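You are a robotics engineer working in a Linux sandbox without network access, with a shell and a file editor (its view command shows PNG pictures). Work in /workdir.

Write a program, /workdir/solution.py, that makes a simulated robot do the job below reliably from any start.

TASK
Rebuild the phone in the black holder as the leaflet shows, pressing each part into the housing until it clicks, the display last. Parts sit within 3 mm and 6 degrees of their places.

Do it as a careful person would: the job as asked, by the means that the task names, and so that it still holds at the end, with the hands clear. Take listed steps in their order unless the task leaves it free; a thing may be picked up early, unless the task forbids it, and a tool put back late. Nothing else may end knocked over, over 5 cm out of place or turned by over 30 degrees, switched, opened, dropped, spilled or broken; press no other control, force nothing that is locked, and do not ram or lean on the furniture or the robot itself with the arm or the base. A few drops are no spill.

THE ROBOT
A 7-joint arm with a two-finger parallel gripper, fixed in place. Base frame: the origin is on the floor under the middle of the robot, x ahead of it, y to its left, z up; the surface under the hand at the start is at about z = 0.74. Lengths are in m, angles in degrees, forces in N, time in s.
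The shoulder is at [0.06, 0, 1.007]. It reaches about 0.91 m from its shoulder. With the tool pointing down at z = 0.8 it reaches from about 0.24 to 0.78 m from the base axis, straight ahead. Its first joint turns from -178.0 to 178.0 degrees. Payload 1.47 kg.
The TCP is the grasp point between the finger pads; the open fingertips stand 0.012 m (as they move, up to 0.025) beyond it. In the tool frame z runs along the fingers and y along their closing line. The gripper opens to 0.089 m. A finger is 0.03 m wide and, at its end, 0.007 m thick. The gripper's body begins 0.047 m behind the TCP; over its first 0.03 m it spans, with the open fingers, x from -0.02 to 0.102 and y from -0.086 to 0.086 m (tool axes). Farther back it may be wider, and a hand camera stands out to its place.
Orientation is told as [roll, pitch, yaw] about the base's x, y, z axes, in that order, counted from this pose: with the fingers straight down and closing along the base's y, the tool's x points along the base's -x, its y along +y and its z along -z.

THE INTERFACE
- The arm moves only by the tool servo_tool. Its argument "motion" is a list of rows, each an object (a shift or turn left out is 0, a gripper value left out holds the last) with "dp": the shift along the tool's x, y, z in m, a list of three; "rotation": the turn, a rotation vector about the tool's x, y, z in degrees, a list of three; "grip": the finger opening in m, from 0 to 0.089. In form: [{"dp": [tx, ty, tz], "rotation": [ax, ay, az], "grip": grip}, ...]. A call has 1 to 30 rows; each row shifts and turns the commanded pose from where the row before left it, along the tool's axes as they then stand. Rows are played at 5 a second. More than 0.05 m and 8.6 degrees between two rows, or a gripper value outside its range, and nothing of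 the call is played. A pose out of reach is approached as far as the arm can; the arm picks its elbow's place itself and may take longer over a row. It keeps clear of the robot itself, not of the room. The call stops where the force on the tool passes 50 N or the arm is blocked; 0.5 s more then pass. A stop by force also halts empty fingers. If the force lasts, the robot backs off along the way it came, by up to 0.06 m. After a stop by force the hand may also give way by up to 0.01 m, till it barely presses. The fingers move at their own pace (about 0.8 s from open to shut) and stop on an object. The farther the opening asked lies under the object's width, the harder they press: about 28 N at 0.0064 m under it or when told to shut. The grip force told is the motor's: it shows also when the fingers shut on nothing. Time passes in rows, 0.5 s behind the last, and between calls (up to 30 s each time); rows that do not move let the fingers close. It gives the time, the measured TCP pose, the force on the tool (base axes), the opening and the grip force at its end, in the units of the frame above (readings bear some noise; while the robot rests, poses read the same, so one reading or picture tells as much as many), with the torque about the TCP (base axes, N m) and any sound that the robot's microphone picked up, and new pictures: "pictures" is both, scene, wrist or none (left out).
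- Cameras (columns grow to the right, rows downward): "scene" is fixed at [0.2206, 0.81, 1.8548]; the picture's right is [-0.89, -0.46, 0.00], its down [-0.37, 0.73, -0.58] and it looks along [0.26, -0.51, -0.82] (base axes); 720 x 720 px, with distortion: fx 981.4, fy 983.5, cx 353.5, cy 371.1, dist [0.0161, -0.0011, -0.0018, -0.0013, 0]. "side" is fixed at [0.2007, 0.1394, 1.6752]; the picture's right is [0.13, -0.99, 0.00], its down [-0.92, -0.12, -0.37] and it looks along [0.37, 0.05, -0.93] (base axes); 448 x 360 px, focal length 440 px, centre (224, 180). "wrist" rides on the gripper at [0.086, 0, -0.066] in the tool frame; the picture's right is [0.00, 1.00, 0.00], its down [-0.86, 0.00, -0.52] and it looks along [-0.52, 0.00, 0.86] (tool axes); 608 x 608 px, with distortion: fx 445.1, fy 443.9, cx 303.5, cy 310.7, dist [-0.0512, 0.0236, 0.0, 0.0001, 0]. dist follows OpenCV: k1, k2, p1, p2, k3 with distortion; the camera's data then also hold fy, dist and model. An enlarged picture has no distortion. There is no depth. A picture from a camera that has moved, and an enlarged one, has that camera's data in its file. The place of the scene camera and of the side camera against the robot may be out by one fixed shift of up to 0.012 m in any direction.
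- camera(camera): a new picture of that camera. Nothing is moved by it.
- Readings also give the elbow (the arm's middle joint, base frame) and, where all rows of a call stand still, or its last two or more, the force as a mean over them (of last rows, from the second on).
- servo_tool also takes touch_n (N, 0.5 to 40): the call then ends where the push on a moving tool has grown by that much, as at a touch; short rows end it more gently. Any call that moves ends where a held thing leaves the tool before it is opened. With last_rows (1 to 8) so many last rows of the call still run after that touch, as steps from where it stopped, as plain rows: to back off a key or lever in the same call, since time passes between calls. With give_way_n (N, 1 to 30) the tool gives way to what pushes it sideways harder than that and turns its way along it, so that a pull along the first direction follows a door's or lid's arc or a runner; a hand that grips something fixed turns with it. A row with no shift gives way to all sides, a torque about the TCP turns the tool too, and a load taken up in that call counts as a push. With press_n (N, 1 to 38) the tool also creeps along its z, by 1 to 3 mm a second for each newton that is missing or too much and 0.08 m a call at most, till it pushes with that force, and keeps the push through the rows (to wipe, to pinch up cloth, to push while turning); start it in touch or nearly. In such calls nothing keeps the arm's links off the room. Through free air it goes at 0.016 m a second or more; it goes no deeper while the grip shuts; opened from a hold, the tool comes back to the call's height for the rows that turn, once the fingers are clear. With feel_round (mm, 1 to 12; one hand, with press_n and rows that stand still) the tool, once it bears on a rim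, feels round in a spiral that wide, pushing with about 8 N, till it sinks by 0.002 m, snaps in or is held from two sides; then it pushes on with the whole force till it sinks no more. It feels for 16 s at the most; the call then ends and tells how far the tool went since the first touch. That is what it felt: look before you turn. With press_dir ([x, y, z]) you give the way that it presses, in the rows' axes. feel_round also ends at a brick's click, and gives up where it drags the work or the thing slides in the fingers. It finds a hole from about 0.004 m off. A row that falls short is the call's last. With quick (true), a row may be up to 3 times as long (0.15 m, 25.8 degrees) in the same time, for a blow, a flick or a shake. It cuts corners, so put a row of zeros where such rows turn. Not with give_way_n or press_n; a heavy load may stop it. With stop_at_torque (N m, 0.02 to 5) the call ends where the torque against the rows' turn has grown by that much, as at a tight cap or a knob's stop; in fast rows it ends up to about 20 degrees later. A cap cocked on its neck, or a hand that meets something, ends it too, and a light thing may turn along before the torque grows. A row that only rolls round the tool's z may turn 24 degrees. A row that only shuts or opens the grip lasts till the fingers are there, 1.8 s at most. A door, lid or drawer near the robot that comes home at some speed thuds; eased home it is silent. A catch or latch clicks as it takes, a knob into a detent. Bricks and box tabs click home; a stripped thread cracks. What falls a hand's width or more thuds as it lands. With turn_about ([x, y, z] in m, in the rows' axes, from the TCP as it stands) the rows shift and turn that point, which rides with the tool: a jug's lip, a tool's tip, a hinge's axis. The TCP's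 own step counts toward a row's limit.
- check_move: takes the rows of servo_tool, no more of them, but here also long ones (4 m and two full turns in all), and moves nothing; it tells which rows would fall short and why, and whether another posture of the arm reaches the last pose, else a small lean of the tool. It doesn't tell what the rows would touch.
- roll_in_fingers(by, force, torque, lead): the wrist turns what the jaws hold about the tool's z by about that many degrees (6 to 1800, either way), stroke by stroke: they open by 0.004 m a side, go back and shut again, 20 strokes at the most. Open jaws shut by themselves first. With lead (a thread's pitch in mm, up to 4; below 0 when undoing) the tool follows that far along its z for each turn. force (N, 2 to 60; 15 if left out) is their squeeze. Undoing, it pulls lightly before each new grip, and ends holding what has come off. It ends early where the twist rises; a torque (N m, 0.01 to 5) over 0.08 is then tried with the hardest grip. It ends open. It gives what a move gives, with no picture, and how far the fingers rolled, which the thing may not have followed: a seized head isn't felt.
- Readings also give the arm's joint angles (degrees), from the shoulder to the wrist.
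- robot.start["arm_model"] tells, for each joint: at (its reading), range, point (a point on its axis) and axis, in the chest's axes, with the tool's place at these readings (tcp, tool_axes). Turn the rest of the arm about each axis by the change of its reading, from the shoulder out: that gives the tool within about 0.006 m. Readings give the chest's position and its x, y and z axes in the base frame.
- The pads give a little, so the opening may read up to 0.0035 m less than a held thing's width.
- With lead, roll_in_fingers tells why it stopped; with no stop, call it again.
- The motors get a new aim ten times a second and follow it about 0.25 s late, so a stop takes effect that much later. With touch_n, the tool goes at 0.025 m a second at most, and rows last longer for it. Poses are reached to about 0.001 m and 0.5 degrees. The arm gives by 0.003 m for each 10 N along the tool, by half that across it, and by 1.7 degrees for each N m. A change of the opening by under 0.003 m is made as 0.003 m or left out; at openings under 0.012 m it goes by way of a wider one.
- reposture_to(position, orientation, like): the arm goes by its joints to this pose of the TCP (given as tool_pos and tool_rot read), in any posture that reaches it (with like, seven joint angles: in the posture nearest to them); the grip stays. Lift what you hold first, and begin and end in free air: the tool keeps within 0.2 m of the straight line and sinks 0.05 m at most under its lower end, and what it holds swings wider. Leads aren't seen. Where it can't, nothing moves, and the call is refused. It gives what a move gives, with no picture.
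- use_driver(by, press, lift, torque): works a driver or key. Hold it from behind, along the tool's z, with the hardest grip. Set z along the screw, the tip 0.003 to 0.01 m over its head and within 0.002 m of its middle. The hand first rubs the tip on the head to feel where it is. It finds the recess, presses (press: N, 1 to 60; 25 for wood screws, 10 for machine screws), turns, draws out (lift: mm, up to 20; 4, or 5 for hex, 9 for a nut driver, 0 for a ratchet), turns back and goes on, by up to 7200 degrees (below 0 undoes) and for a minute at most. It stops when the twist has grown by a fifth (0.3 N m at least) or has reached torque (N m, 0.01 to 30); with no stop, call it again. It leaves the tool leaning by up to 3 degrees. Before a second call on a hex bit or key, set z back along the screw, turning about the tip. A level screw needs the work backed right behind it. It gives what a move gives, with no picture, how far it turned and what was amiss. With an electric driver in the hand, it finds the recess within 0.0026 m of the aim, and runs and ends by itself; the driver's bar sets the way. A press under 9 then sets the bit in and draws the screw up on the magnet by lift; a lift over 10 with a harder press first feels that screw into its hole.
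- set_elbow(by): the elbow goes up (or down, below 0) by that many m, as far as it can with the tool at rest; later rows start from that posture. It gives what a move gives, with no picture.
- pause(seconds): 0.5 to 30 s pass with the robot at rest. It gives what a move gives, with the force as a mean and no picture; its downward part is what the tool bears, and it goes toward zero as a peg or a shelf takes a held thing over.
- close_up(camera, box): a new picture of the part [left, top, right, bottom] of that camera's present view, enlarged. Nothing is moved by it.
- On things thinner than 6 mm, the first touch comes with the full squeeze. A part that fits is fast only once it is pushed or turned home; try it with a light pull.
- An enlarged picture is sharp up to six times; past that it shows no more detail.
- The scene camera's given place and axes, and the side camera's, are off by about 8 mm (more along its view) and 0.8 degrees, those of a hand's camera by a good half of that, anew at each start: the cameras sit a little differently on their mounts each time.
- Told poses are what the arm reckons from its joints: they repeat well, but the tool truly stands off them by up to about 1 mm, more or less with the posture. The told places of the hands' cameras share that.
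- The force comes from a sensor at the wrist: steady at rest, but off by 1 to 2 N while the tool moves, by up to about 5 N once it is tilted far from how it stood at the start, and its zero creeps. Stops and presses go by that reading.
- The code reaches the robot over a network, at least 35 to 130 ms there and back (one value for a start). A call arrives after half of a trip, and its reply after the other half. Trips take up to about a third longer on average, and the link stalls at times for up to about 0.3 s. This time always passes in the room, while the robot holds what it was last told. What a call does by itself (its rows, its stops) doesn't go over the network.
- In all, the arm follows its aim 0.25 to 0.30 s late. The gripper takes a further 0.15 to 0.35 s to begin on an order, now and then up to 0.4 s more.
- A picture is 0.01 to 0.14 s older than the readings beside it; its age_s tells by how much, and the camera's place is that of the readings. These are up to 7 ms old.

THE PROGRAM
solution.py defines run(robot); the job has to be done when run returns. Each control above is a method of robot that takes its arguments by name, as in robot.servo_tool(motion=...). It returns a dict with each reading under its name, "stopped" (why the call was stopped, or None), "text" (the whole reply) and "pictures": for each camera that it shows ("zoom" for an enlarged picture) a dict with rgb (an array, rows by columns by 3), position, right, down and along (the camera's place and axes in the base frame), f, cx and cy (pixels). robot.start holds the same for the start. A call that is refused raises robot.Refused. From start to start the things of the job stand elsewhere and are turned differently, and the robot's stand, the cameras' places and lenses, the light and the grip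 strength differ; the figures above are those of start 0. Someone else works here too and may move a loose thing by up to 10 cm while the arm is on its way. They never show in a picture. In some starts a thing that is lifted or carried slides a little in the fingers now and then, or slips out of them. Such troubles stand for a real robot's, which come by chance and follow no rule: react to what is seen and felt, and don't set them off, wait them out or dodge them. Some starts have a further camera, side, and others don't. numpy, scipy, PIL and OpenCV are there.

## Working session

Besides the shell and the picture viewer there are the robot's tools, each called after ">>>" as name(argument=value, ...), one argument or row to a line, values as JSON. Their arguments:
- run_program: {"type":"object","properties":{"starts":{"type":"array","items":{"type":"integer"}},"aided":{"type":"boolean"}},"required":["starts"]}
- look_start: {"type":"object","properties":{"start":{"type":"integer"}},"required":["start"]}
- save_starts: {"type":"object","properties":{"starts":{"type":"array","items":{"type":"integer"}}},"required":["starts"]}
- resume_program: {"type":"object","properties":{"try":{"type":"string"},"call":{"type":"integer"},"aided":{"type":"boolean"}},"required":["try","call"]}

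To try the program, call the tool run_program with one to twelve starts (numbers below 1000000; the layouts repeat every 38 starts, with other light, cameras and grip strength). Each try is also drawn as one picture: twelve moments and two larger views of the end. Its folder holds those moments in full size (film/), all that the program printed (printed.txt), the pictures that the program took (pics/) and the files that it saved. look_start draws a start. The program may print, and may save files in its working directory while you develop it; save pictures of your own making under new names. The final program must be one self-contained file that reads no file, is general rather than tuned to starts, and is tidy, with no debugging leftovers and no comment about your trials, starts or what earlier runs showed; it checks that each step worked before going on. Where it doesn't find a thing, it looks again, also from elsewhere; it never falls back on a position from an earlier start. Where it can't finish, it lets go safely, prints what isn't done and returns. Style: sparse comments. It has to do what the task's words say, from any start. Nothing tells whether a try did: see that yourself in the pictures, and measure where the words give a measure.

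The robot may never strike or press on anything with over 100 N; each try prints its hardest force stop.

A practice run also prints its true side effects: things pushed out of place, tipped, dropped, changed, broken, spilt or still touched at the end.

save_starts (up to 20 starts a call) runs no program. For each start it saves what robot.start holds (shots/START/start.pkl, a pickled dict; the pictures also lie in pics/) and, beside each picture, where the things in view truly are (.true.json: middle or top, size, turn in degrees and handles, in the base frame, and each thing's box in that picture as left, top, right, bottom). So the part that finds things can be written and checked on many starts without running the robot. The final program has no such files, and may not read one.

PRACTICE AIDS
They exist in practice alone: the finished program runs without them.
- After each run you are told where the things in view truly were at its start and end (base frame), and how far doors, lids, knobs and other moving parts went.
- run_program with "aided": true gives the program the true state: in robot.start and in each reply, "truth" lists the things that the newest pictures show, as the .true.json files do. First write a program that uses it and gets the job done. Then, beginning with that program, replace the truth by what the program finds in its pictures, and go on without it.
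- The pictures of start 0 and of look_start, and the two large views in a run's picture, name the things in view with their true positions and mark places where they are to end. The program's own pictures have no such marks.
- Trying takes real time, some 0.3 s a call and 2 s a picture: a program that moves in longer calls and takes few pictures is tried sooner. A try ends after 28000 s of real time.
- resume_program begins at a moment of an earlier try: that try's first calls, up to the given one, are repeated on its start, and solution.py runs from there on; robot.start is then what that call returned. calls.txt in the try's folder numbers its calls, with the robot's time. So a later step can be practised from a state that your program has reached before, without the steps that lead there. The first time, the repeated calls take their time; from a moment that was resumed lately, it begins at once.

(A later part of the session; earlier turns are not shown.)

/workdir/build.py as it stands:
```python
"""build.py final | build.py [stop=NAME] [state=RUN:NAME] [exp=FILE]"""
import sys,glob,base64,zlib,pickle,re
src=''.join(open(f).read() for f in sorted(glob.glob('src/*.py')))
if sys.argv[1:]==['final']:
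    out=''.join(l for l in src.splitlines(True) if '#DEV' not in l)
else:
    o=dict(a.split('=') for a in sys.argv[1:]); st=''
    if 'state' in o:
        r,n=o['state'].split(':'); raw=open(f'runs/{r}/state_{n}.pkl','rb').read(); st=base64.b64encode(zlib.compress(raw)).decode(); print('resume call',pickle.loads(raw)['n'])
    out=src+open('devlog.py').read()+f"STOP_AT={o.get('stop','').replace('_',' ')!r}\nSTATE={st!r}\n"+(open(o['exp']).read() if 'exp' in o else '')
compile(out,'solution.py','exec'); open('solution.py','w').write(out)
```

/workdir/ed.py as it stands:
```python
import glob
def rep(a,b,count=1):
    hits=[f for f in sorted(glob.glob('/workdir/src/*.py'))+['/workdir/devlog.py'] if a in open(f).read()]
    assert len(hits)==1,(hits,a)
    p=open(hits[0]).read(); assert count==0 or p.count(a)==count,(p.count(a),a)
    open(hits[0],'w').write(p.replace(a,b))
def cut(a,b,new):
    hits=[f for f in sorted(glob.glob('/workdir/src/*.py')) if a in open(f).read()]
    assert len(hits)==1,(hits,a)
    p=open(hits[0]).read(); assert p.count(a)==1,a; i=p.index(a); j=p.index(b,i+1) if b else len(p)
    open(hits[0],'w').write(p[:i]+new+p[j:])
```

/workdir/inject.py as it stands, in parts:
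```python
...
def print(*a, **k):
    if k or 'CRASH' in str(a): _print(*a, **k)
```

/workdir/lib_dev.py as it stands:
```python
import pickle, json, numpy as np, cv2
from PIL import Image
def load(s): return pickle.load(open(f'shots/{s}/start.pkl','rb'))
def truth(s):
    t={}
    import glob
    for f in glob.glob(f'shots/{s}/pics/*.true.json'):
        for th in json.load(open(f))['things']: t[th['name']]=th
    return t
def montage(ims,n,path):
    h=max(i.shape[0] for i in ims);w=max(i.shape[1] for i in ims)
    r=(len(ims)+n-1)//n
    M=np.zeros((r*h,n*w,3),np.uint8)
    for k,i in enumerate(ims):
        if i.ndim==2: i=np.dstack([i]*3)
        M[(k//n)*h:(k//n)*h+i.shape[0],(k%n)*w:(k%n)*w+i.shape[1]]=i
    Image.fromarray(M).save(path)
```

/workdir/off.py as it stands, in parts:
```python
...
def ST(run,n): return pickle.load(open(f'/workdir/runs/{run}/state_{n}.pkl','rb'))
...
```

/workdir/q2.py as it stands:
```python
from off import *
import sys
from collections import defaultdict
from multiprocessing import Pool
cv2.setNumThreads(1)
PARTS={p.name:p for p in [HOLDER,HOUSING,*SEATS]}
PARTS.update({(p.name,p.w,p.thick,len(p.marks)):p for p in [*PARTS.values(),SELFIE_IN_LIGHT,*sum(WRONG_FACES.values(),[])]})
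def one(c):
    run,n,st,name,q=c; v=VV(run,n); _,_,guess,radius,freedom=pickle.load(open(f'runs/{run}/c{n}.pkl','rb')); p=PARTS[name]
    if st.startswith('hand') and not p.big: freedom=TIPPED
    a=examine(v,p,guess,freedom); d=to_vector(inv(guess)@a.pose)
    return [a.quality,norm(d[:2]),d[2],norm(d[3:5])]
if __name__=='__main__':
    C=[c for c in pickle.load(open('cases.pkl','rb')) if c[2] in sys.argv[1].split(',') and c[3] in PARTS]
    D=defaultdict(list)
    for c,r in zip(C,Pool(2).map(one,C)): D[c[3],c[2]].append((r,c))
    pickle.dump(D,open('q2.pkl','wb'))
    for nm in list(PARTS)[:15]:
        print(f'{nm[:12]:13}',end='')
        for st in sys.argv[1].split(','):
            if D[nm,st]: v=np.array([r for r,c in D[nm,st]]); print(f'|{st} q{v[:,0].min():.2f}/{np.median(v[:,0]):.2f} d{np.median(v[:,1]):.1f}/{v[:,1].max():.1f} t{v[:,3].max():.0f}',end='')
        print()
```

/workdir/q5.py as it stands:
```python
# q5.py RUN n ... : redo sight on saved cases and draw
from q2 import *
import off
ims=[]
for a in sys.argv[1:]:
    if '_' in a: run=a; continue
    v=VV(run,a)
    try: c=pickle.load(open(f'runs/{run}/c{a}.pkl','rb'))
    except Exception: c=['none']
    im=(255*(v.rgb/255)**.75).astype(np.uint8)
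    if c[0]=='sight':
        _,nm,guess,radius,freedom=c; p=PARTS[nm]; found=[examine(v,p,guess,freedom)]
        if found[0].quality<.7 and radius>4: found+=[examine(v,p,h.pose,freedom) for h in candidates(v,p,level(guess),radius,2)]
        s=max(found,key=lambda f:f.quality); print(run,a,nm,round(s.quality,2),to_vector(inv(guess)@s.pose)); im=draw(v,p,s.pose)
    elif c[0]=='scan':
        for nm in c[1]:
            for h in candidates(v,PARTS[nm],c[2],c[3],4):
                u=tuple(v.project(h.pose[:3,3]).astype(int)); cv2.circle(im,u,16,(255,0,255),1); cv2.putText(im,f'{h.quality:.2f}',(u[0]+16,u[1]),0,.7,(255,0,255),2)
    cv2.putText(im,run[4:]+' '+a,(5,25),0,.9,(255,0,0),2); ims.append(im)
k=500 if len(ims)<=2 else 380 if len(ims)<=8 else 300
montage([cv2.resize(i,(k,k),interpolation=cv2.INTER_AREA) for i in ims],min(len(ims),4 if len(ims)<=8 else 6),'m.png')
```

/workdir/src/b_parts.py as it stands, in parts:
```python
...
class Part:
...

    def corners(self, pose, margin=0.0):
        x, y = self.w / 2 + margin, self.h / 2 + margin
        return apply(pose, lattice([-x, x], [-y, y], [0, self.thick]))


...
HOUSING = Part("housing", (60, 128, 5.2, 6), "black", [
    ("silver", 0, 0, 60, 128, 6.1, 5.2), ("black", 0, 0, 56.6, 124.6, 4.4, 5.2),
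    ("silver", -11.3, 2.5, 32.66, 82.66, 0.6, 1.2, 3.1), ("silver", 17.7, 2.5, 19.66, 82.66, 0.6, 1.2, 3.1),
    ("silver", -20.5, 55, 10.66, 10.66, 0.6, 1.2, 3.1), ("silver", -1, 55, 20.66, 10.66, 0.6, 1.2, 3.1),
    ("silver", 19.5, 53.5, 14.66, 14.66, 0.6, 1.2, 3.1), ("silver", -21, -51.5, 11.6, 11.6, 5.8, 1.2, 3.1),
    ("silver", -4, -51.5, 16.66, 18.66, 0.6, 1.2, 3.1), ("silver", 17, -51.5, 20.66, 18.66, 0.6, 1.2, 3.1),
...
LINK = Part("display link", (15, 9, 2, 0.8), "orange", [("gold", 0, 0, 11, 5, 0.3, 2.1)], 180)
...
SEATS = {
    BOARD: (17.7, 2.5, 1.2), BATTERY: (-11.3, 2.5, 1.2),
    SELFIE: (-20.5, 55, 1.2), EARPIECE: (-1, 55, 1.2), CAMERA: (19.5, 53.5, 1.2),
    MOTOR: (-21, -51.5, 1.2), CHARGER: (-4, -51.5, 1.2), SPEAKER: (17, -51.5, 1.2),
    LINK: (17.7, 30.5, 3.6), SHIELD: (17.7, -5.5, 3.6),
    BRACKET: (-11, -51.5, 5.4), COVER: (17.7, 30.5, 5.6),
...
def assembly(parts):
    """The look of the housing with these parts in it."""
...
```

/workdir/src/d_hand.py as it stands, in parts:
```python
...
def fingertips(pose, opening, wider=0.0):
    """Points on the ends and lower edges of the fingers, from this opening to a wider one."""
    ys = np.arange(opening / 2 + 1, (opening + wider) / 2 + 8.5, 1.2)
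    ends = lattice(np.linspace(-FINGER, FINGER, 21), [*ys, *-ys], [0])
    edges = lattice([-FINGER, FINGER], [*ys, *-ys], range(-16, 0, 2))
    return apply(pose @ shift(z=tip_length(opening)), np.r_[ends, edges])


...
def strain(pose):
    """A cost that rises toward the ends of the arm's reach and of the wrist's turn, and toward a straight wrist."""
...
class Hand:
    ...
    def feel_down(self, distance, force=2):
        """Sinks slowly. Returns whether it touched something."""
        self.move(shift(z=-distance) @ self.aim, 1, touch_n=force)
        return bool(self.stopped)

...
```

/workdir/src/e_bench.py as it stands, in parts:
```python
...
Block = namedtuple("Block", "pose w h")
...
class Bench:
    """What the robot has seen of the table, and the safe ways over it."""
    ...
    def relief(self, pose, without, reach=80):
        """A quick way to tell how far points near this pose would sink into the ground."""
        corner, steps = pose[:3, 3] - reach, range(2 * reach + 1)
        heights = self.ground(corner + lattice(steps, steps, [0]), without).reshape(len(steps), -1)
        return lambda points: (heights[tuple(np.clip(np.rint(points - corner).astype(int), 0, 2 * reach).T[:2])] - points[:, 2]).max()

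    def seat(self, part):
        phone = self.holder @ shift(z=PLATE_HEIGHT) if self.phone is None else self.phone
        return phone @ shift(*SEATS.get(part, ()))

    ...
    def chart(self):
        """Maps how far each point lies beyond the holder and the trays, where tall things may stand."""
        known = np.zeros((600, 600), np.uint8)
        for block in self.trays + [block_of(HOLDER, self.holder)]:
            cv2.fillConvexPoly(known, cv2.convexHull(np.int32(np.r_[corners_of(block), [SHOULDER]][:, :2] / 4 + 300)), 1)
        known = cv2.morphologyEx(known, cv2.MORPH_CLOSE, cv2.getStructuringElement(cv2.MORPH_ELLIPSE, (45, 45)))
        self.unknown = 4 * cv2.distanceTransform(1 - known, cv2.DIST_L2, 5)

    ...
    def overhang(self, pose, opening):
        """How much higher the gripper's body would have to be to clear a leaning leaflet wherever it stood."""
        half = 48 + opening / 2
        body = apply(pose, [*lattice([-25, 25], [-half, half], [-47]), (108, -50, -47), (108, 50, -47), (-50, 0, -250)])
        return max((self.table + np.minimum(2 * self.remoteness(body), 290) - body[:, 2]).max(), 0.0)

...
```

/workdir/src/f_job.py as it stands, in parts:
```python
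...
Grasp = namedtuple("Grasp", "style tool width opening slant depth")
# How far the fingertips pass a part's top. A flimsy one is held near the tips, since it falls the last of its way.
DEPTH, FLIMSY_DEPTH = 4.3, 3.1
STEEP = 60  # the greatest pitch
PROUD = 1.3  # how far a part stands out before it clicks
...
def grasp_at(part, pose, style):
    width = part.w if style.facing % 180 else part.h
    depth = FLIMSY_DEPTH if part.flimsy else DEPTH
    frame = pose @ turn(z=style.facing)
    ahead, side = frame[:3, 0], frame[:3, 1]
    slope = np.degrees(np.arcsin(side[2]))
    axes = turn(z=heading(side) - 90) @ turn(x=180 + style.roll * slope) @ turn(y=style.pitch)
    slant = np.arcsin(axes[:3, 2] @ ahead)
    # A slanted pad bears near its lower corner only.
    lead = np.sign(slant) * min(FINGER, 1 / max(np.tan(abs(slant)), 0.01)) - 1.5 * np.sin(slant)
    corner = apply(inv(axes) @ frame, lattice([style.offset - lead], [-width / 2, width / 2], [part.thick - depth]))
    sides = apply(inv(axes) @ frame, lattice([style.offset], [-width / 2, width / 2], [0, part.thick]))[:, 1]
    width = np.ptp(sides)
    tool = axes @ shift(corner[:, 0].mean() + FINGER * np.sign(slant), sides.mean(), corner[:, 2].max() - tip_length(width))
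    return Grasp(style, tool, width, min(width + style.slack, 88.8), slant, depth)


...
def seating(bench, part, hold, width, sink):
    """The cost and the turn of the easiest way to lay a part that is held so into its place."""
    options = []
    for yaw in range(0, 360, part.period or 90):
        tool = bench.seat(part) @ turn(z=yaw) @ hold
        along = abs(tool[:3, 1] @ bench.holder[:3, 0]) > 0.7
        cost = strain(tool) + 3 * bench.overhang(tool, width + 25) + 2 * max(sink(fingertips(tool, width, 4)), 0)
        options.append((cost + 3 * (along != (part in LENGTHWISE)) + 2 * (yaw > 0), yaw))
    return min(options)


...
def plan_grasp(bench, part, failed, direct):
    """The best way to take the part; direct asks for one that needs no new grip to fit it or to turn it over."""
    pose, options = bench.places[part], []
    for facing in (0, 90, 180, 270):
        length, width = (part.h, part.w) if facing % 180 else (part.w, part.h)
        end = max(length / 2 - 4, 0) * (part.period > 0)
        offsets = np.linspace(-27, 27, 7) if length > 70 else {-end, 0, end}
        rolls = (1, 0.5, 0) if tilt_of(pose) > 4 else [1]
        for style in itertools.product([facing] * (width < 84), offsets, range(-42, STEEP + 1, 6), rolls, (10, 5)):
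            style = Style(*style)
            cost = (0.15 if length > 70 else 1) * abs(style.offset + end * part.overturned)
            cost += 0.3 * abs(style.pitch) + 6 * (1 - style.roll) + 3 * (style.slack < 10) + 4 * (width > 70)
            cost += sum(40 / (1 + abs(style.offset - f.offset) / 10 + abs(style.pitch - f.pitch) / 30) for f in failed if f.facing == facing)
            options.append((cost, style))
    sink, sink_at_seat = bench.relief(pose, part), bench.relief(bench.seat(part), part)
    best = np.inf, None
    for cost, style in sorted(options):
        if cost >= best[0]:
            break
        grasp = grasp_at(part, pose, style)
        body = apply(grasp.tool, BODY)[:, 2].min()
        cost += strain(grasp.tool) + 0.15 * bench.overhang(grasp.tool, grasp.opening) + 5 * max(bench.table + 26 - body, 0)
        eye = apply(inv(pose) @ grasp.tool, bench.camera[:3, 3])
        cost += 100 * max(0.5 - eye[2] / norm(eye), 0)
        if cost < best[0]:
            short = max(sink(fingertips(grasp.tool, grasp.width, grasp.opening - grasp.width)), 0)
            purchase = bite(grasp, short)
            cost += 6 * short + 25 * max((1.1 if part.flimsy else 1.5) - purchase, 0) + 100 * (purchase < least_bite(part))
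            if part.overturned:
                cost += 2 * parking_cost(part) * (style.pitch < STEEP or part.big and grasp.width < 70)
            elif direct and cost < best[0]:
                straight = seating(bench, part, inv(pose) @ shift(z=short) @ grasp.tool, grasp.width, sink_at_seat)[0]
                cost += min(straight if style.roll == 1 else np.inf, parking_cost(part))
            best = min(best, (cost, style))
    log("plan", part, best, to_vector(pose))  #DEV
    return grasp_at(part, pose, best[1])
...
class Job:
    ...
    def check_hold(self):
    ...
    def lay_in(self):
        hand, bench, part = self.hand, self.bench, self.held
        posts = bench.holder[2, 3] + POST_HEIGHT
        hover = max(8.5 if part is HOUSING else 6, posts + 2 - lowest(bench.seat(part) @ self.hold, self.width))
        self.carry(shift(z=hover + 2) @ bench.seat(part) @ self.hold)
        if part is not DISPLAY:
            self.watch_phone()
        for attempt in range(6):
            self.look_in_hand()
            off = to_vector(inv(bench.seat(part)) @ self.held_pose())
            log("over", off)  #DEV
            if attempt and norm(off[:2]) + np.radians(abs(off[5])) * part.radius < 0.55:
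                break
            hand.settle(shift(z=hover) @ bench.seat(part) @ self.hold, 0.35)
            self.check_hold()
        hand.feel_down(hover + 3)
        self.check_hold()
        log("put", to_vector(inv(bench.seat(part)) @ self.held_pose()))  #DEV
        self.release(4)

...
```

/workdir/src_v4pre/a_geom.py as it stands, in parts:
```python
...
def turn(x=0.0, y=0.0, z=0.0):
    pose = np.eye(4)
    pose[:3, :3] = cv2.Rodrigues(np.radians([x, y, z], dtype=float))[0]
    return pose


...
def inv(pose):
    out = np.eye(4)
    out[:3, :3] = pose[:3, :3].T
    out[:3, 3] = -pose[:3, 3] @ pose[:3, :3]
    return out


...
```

View /workdir/m.png

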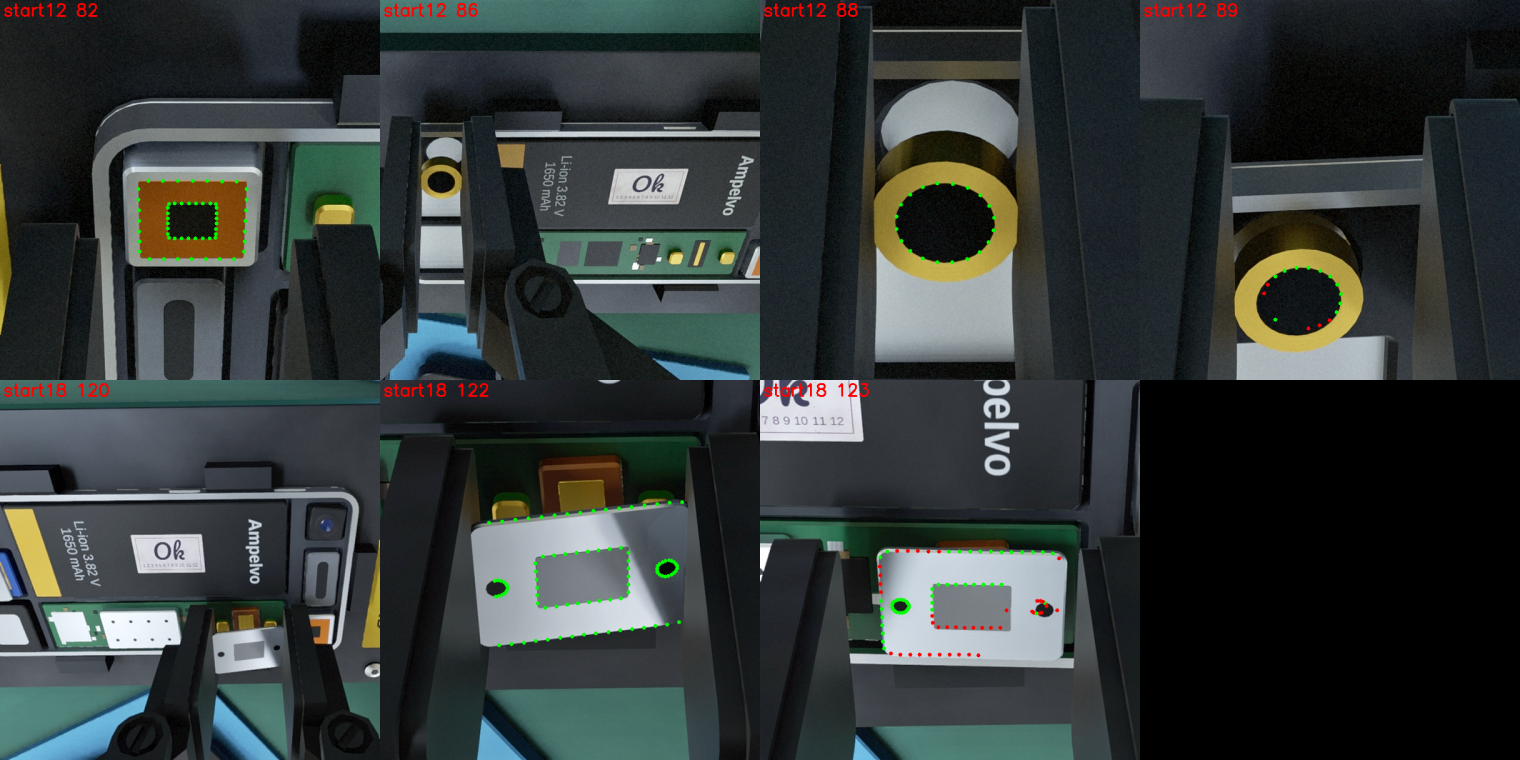

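```bash
cd /workdir && cat > e.py <<'E'
from ed import *
rep('''        cost = strain(tool) + 3 * bench.overhang(tool, width + 25) + 2 * max(sink(fingertips(tool, width, 4)), 0)
''','''        fall = max(sink(fingertips(tool, width, 4)), 0)
        cost = strain(tool) + 3 * bench.overhang(tool, width + 25) + 2 * fall + FALL_COST * max(fall - PROUD, 0) * (part is LINK)
''')
rep('''STEEP = 60''','''FALL_COST = 14
STEEP = 60''')
rep('''end = max(length / 2 - 4, 0)''','''end = max(length / 2 - (2.5 if part is LINK else 4), 0)''')
rep('''        hand.feel_down(hover + 3)
        self.check_hold()
''','''        # Fingers that open down between two edges would pull the phone up with them.
        room = -bench.relief(bench.seat(part), part)(fingertips(hand.pose, self.width, 5))
        hand.feel_down(hover + 3 if part.big or part.thin else min(hover + 3, room))
        self.check_hold()
''')
E
python e.py && python - <<'E'
import re
s=open('q5.py').read()
s=s.replace("p=PARTS[nm];","p=PARTS.get(nm) or [a for a in (assembly(list(SEATS)[:k]) for k in range(13)) if len(a.marks)==nm[3]][0];")
open('q5.py','w').write(s)
E
cat off.py; cat > t11.py <<'E'
from off import *
import glob,types
import off
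for d in sorted(glob.glob('runs/039*')+glob.glob('runs/032*')):
    try: st=ST(d[5:],'display_link')
    except Exception as e: continue
    b=Bench.__new__(Bench); A={p.name:p for p in [HOUSING,*SEATS]}
    st.update(trays=[Block(*t) for t in st['trays']], pedestals=[Block(*t) for t in st.pop('blocks')], unnamed=[Block(*t) for t in st.get('unnamed', [])], places={A[k]: v for k, v in st['places'].items()}, fitted=[A[k] for k in st['fitted']])
    b.__dict__.update(st); b.chart(); b.places[LINK][2,3]=752
    g=plan_grasp(b,LINK,[],True); hold=inv(b.places[LINK])@g.tool; sink=b.relief(b.seat(LINK),LINK)
    c,yaw=seating(b,LINK,hold,9,sink); t=b.seat(LINK)@turn(z=yaw)@hold
    print(d[9:],tuple(g.style),yaw,round(c,1),round(sink(fingertips(t,9,4)),1),round(strain(g.tool),1),round(strain(t),1))
E
python build.py; python t11.py
```

```text
import glob as _g
for _f in sorted(_g.glob('/workdir/src/*.py')): exec(compile(open(_f).read(),_f,'exec'))
from lib_dev import *
np.set_printoptions(precision=2,suppress=True,linewidth=200)
def L(run,n): return pickle.load(open(_g.glob(f'/workdir/runs/{run}*/{n}.pkl')[0],'rb'))
def draw(view,part,pose,im=None,k=1):
    im=cv2.resize((255*(view.rgb/255)**.75).astype(np.uint8),None,fx=k,fy=k) if im is None else im
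    e=find_edges(view,part,pose,0.35); r=misfit(e,pose)
    for u,rr in zip(view.project(apply(pose,e.points)),r):
        cv2.circle(im,tuple(((u+.5)*k-.5).round().astype(int)),3,(0,255,0) if abs(rr)<0.15 else (255,0,0),-1)
    return im
NAMES={'phone housing':HOUSING,'main board':BOARD,'flat battery':BATTERY,'main camera':CAMERA,'earpiece':EARPIECE,'selfie camera':SELFIE,'loudspeaker':SPEAKER,'charging module':CHARGER,'vibration motor':MOTOR,'shield can':SHIELD,'display link':LINK,'link cover':COVER,'motor bracket':BRACKET,'display panel':DISPLAY}
def P16(s,n): return pickle.load(open(f'/workdir/runs/016_start{s}/{n}.pkl','rb'))
S16=[2,3,4,7,8,11,14,17,18,20,25,28]
def tposes(s):
    return {NAMES[n]:lying(t['centre'][0]*1000,t['centre'][1]*1000,t['centre'][2]*1000-NAMES[n].thick/2 if t['tilt'] else t['foot_top_z'][0]*1000,t['yaw']) for n,t in truth(s%38).items() if n in NAMES}
def log(*a): print(*a)
def VV(run,n,wb=True):
    d=pickle.load(open(_g.glob(f'/workdir/runs/{run}/v{n}.pkl')[0],'rb')); v=View.__new__(View); v.__dict__.update(d); v.blurred={}
    v.rgb=np.float32(cv2.imdecode(d['jpg'],1)); v.clear=cv2.imdecode(d['mask'],0)
    if wb and int(run[:3])<28: v.rgb=np.float32(np.minimum(v.rgb*GAIN(run),255))
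    return v
def ST(run,n): return pickle.load(open(f'/workdir/runs/{run}/state_{n}.pkl','rb'))
import functools,re
@functools.cache
def GAIN(run):
    H=ST(run,'survey')['holder']; cs=[]
    for l in [l for l in open(f'/workdir/runs/{run}/log.txt') if '] shot' in l]:
        rgb,clear,_=from_above(VV(run,re.search(r' p(\d+)',l)[1],False),H@shift(z=14),90,130,0.5); cs.append((np.median(rgb[clear],0)+1)/PLATE_TINT)
    return np.mean(cs)/np.mean(cs,0)
plan display link (np.float64(12.88093278118481), Style(facing=180, offset=5.0, pitch=-18, roll=1, slack=10)) [ 456.99 -401.39  752.      0.     -0.   -162.77]
start1 (180, 5.0, -18, 1, 10) 0 2.4 1.1 0.1 0.1
plan display link (np.float64(12.940703215407552), Style(facing=180, offset=5.0, pitch=-12, roll=1, slack=10)) [ 404.28 -392.49  752.     -0.     -0.   -174.14]
start11 (180, 5.0, -12, 1, 10) 0 4.2 1.4 0.1 0.1
plan display link (np.float64(12.852861122794655), Style(facing=180, offset=5.0, pitch=-18, roll=1, slack=10)) [437.06 384.86 752.     0.    -0.   -88.47]
start14 (180, 5.0, -18, 1, 10) 0 2.4 1.1 0.1 0.1
plan display link (np.float64(12.91157266367226), Style(facing=180, offset=5.0, pitch=-12, roll=1, slack=10)) [ 571.5   329.01  752.      0.     -0.   -116.08]
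start2 (180, 5.0, -12, 1, 10) 0 4.2 1.4 0.1 0.2
plan display link (np.float64(13.01249390895977), Style(facing=180, offset=5.0, pitch=-12, roll=1, slack=10)) [556.86 267.11 752.     0.    -0.   -69.84]
start29 (180, 5.0, -12, 1, 10) 0 4.2 1.4 0.2 0.2
plan display link (np.float64(12.854381396609103), Style(facing=180, offset=5.0, pitch=-12, roll=1, slack=10)) [ 530.95 -423.63  752.      0.      0.    153.94]
start3 (180, 5.0, -12, 1, 10) 0 4.2 1.4 0.0 0.1
plan display link (np.float64(12.908524633739914), Style(facing=180, offset=5.0, pitch=-12, roll=1, slack=10)) [ 557.91  364.54  752.      0.     -0.   -109.61]
start30 (180, 5.0, -12, 1, 10) 0 4.2 1.4 0.1 0.2
plan display link (np.float64(12.862226655650623), Style(facing=180, offset=5.0, pitch=-18, roll=1, slack=10)) [520.43 336.54 752.     0.    -0.   -95.29]
start35 (180, 5.0, -18, 1, 10) 0 2.4 1.1 0.1 0.1
plan display link (np.float64(12.957325382470412), Style(facing=180, offset=5.0, pitch=-12, roll=1, slack=10)) [514.02 337.7  752.     0.    -0.   -79.09]
start4 (180, 5.0, -12, 1, 10) 0 4.2 1.4 0.1 0.1
plan display link (np.float64(12.948953297958598), Style(facing=180, offset=5.0, pitch=-12, roll=1, slack=10)) [ 336.67 -492.74  752.      0.      0.    173.3 ]
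start5 (180, 5.0, -12, 1, 10) 0 4.2 1.4 0.1 0.2Traceback (most recent call last):
  File "/workdir/t11.py", line 9, in <module>
    b.__dict__.update(st); b.chart(); b.places[LINK][2,3]=752
                                      ~~~~~~~~^^^^^^
KeyError: display link
```

```bash
cd /workdir && cat > e.py <<'E'
from ed import *
rep('''cost += 0.3 * abs(style.pitch) + 6''','''cost += 0.3 * abs(style.pitch - LINK_PITCH * (part is LINK)) + 6''')
rep('''FALL_COST = 14
''','''LINK_PITCH = 36  # lets a corner of the fingers take the link right down between its neighbours
''')
rep('FALL_COST *','14 *')
E
python e.py; sed -i 's/b.chart(); b.places/b.chart()\n    if LINK not in b.places: continue\n    b.places/' t11.py; python build.py; python t11.py | grep -v ^plan
```

```text
start1 (180, -5.0, 36, 1, 10) 0 2.5 1.2 0.1 0.1
start11 (0, -5.0, 36, 1, 10) 0 2.9 1.2 1.6 0.5
start14 (180, -5.0, 18, 1, 10) 0 2.4 1.1 0.1 0.1
start2 (180, -5.0, 24, 1, 10) 0 2.4 1.1 4.8 0.2
start29 (180, -5.0, 36, 1, 10) 0 2.6 1.2 0.2 0.2
start3 (180, -5.0, 12, 1, 10) 0 4.2 1.4 0.0 0.1
start30 (180, -5.0, 24, 1, 10) 0 2.4 1.1 0.1 0.2
start35 (180, -5.0, 24, 1, 10) 0 2.4 1.1 0.1 0.2
start4 (180, -5.0, 36, 1, 10) 0 2.5 1.2 0.1 0.1
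start5 (0, -5.0, 36, 1, 10) 0 2.7 1.2 1.6 0.3
start8 (180, -5.0, 24, 1, 10) 0 2.4 1.1 0.1 0.1
start10 (180, -5.0, 36, 1, 10) 0 2.6 1.2 0.1 0.2
start13 (180, 5.0, 30, 1, 10) 0 2.5 1.2 0.7 0.1
start15 (180, -5.0, 12, 1, 10) 0 4.2 1.4 0.0 0.2
start16 (180, -5.0, 18, 1, 10) 0 2.4 1.1 0.0 0.1
start17 (180, -5.0, 12, 1, 10) 0 4.2 1.4 0.1 0.2
start18 (180, -5.0, 24, 1, 10) 0 2.4 1.1 0.1 0.2
start19 (0, -5.0, 36, 1, 10) 0 2.5 1.2 0.3 0.2
start20 (180, 5.0, 30, 1, 10) 0 2.5 1.2 1.1 0.1
start21 (180, -5.0, 12, 1, 10) 0 4.2 1.4 0.1 0.1
start6 (180, -5.0, 36, 1, 10) 0 2.5 1.2 0.1 0.1
start9 (180, -5.0, 36, 1, 10) 0 2.5 1.2 0.1 0.2
```

```bash
cd /workdir && cat > e.py <<'E'
from ed import *
rep('4.3, 3.1','4.3, 3.3')
rep('(1.1 if part.flimsy else 1.5)','(1.3 if part.flimsy else 1.5)')
rep('''    width = part.w if style.facing % 180 else part.h
    depth''','''    length, width = part.extent(style.facing)
    depth''')
rep('''(part.h, part.w) if facing % 180 else (part.w, part.h)''','part.extent(facing)',0)
rep('''    def corners(self, pose, margin=0.0):''','''    def extent(self, facing):
        """The size along and across a direction."""
        return (self.h, self.w) if facing % 180 else (self.w, self.h)

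    def corners(self, pose, margin=0.0):''')
rep('''    return Grasp(style, tool''','''    depth -= max(abs(style.offset - lead) - length / 2, 0) * np.tan(abs(slant))
    return Grasp(style, tool''')
E
python e.py; python build.py; python t11.py | grep -v ^plan | awk '{print $1,$2,$3,$4,$9}' | paste - - - -
```

```text
start1 (180, -5.0, 36, 1.4	start11 (0, -5.0, 36, 1.4	start14 (180, -5.0, 18, 1.3	start2 (180, -5.0, 24, 1.3
start29 (180, -5.0, 36, 1.4	start3 (180, -5.0, 18, 1.8	start30 (180, -5.0, 24, 1.3	start35 (0, -5.0, 30, 1.3
start4 (180, -5.0, 36, 1.4	start5 (0, -5.0, 36, 1.4	start8 (180, -5.0, 24, 1.3	start10 (180, -5.0, 36, 1.4
start13 (180, -5.0, 30, 1.3	start15 (180, -5.0, 18, 1.3	start16 (180, -5.0, 18, 1.3	start17 (180, -5.0, 24, 1.3
start18 (180, -5.0, 24, 1.3	start19 (0, -5.0, 36, 1.4	start20 (180, 5.0, 30, 1.4	start21 (180, -5.0, 18, 1.8
start6 (180, -5.0, 36, 1.4	start9 (180, -5.0, 36, 1.4		
```

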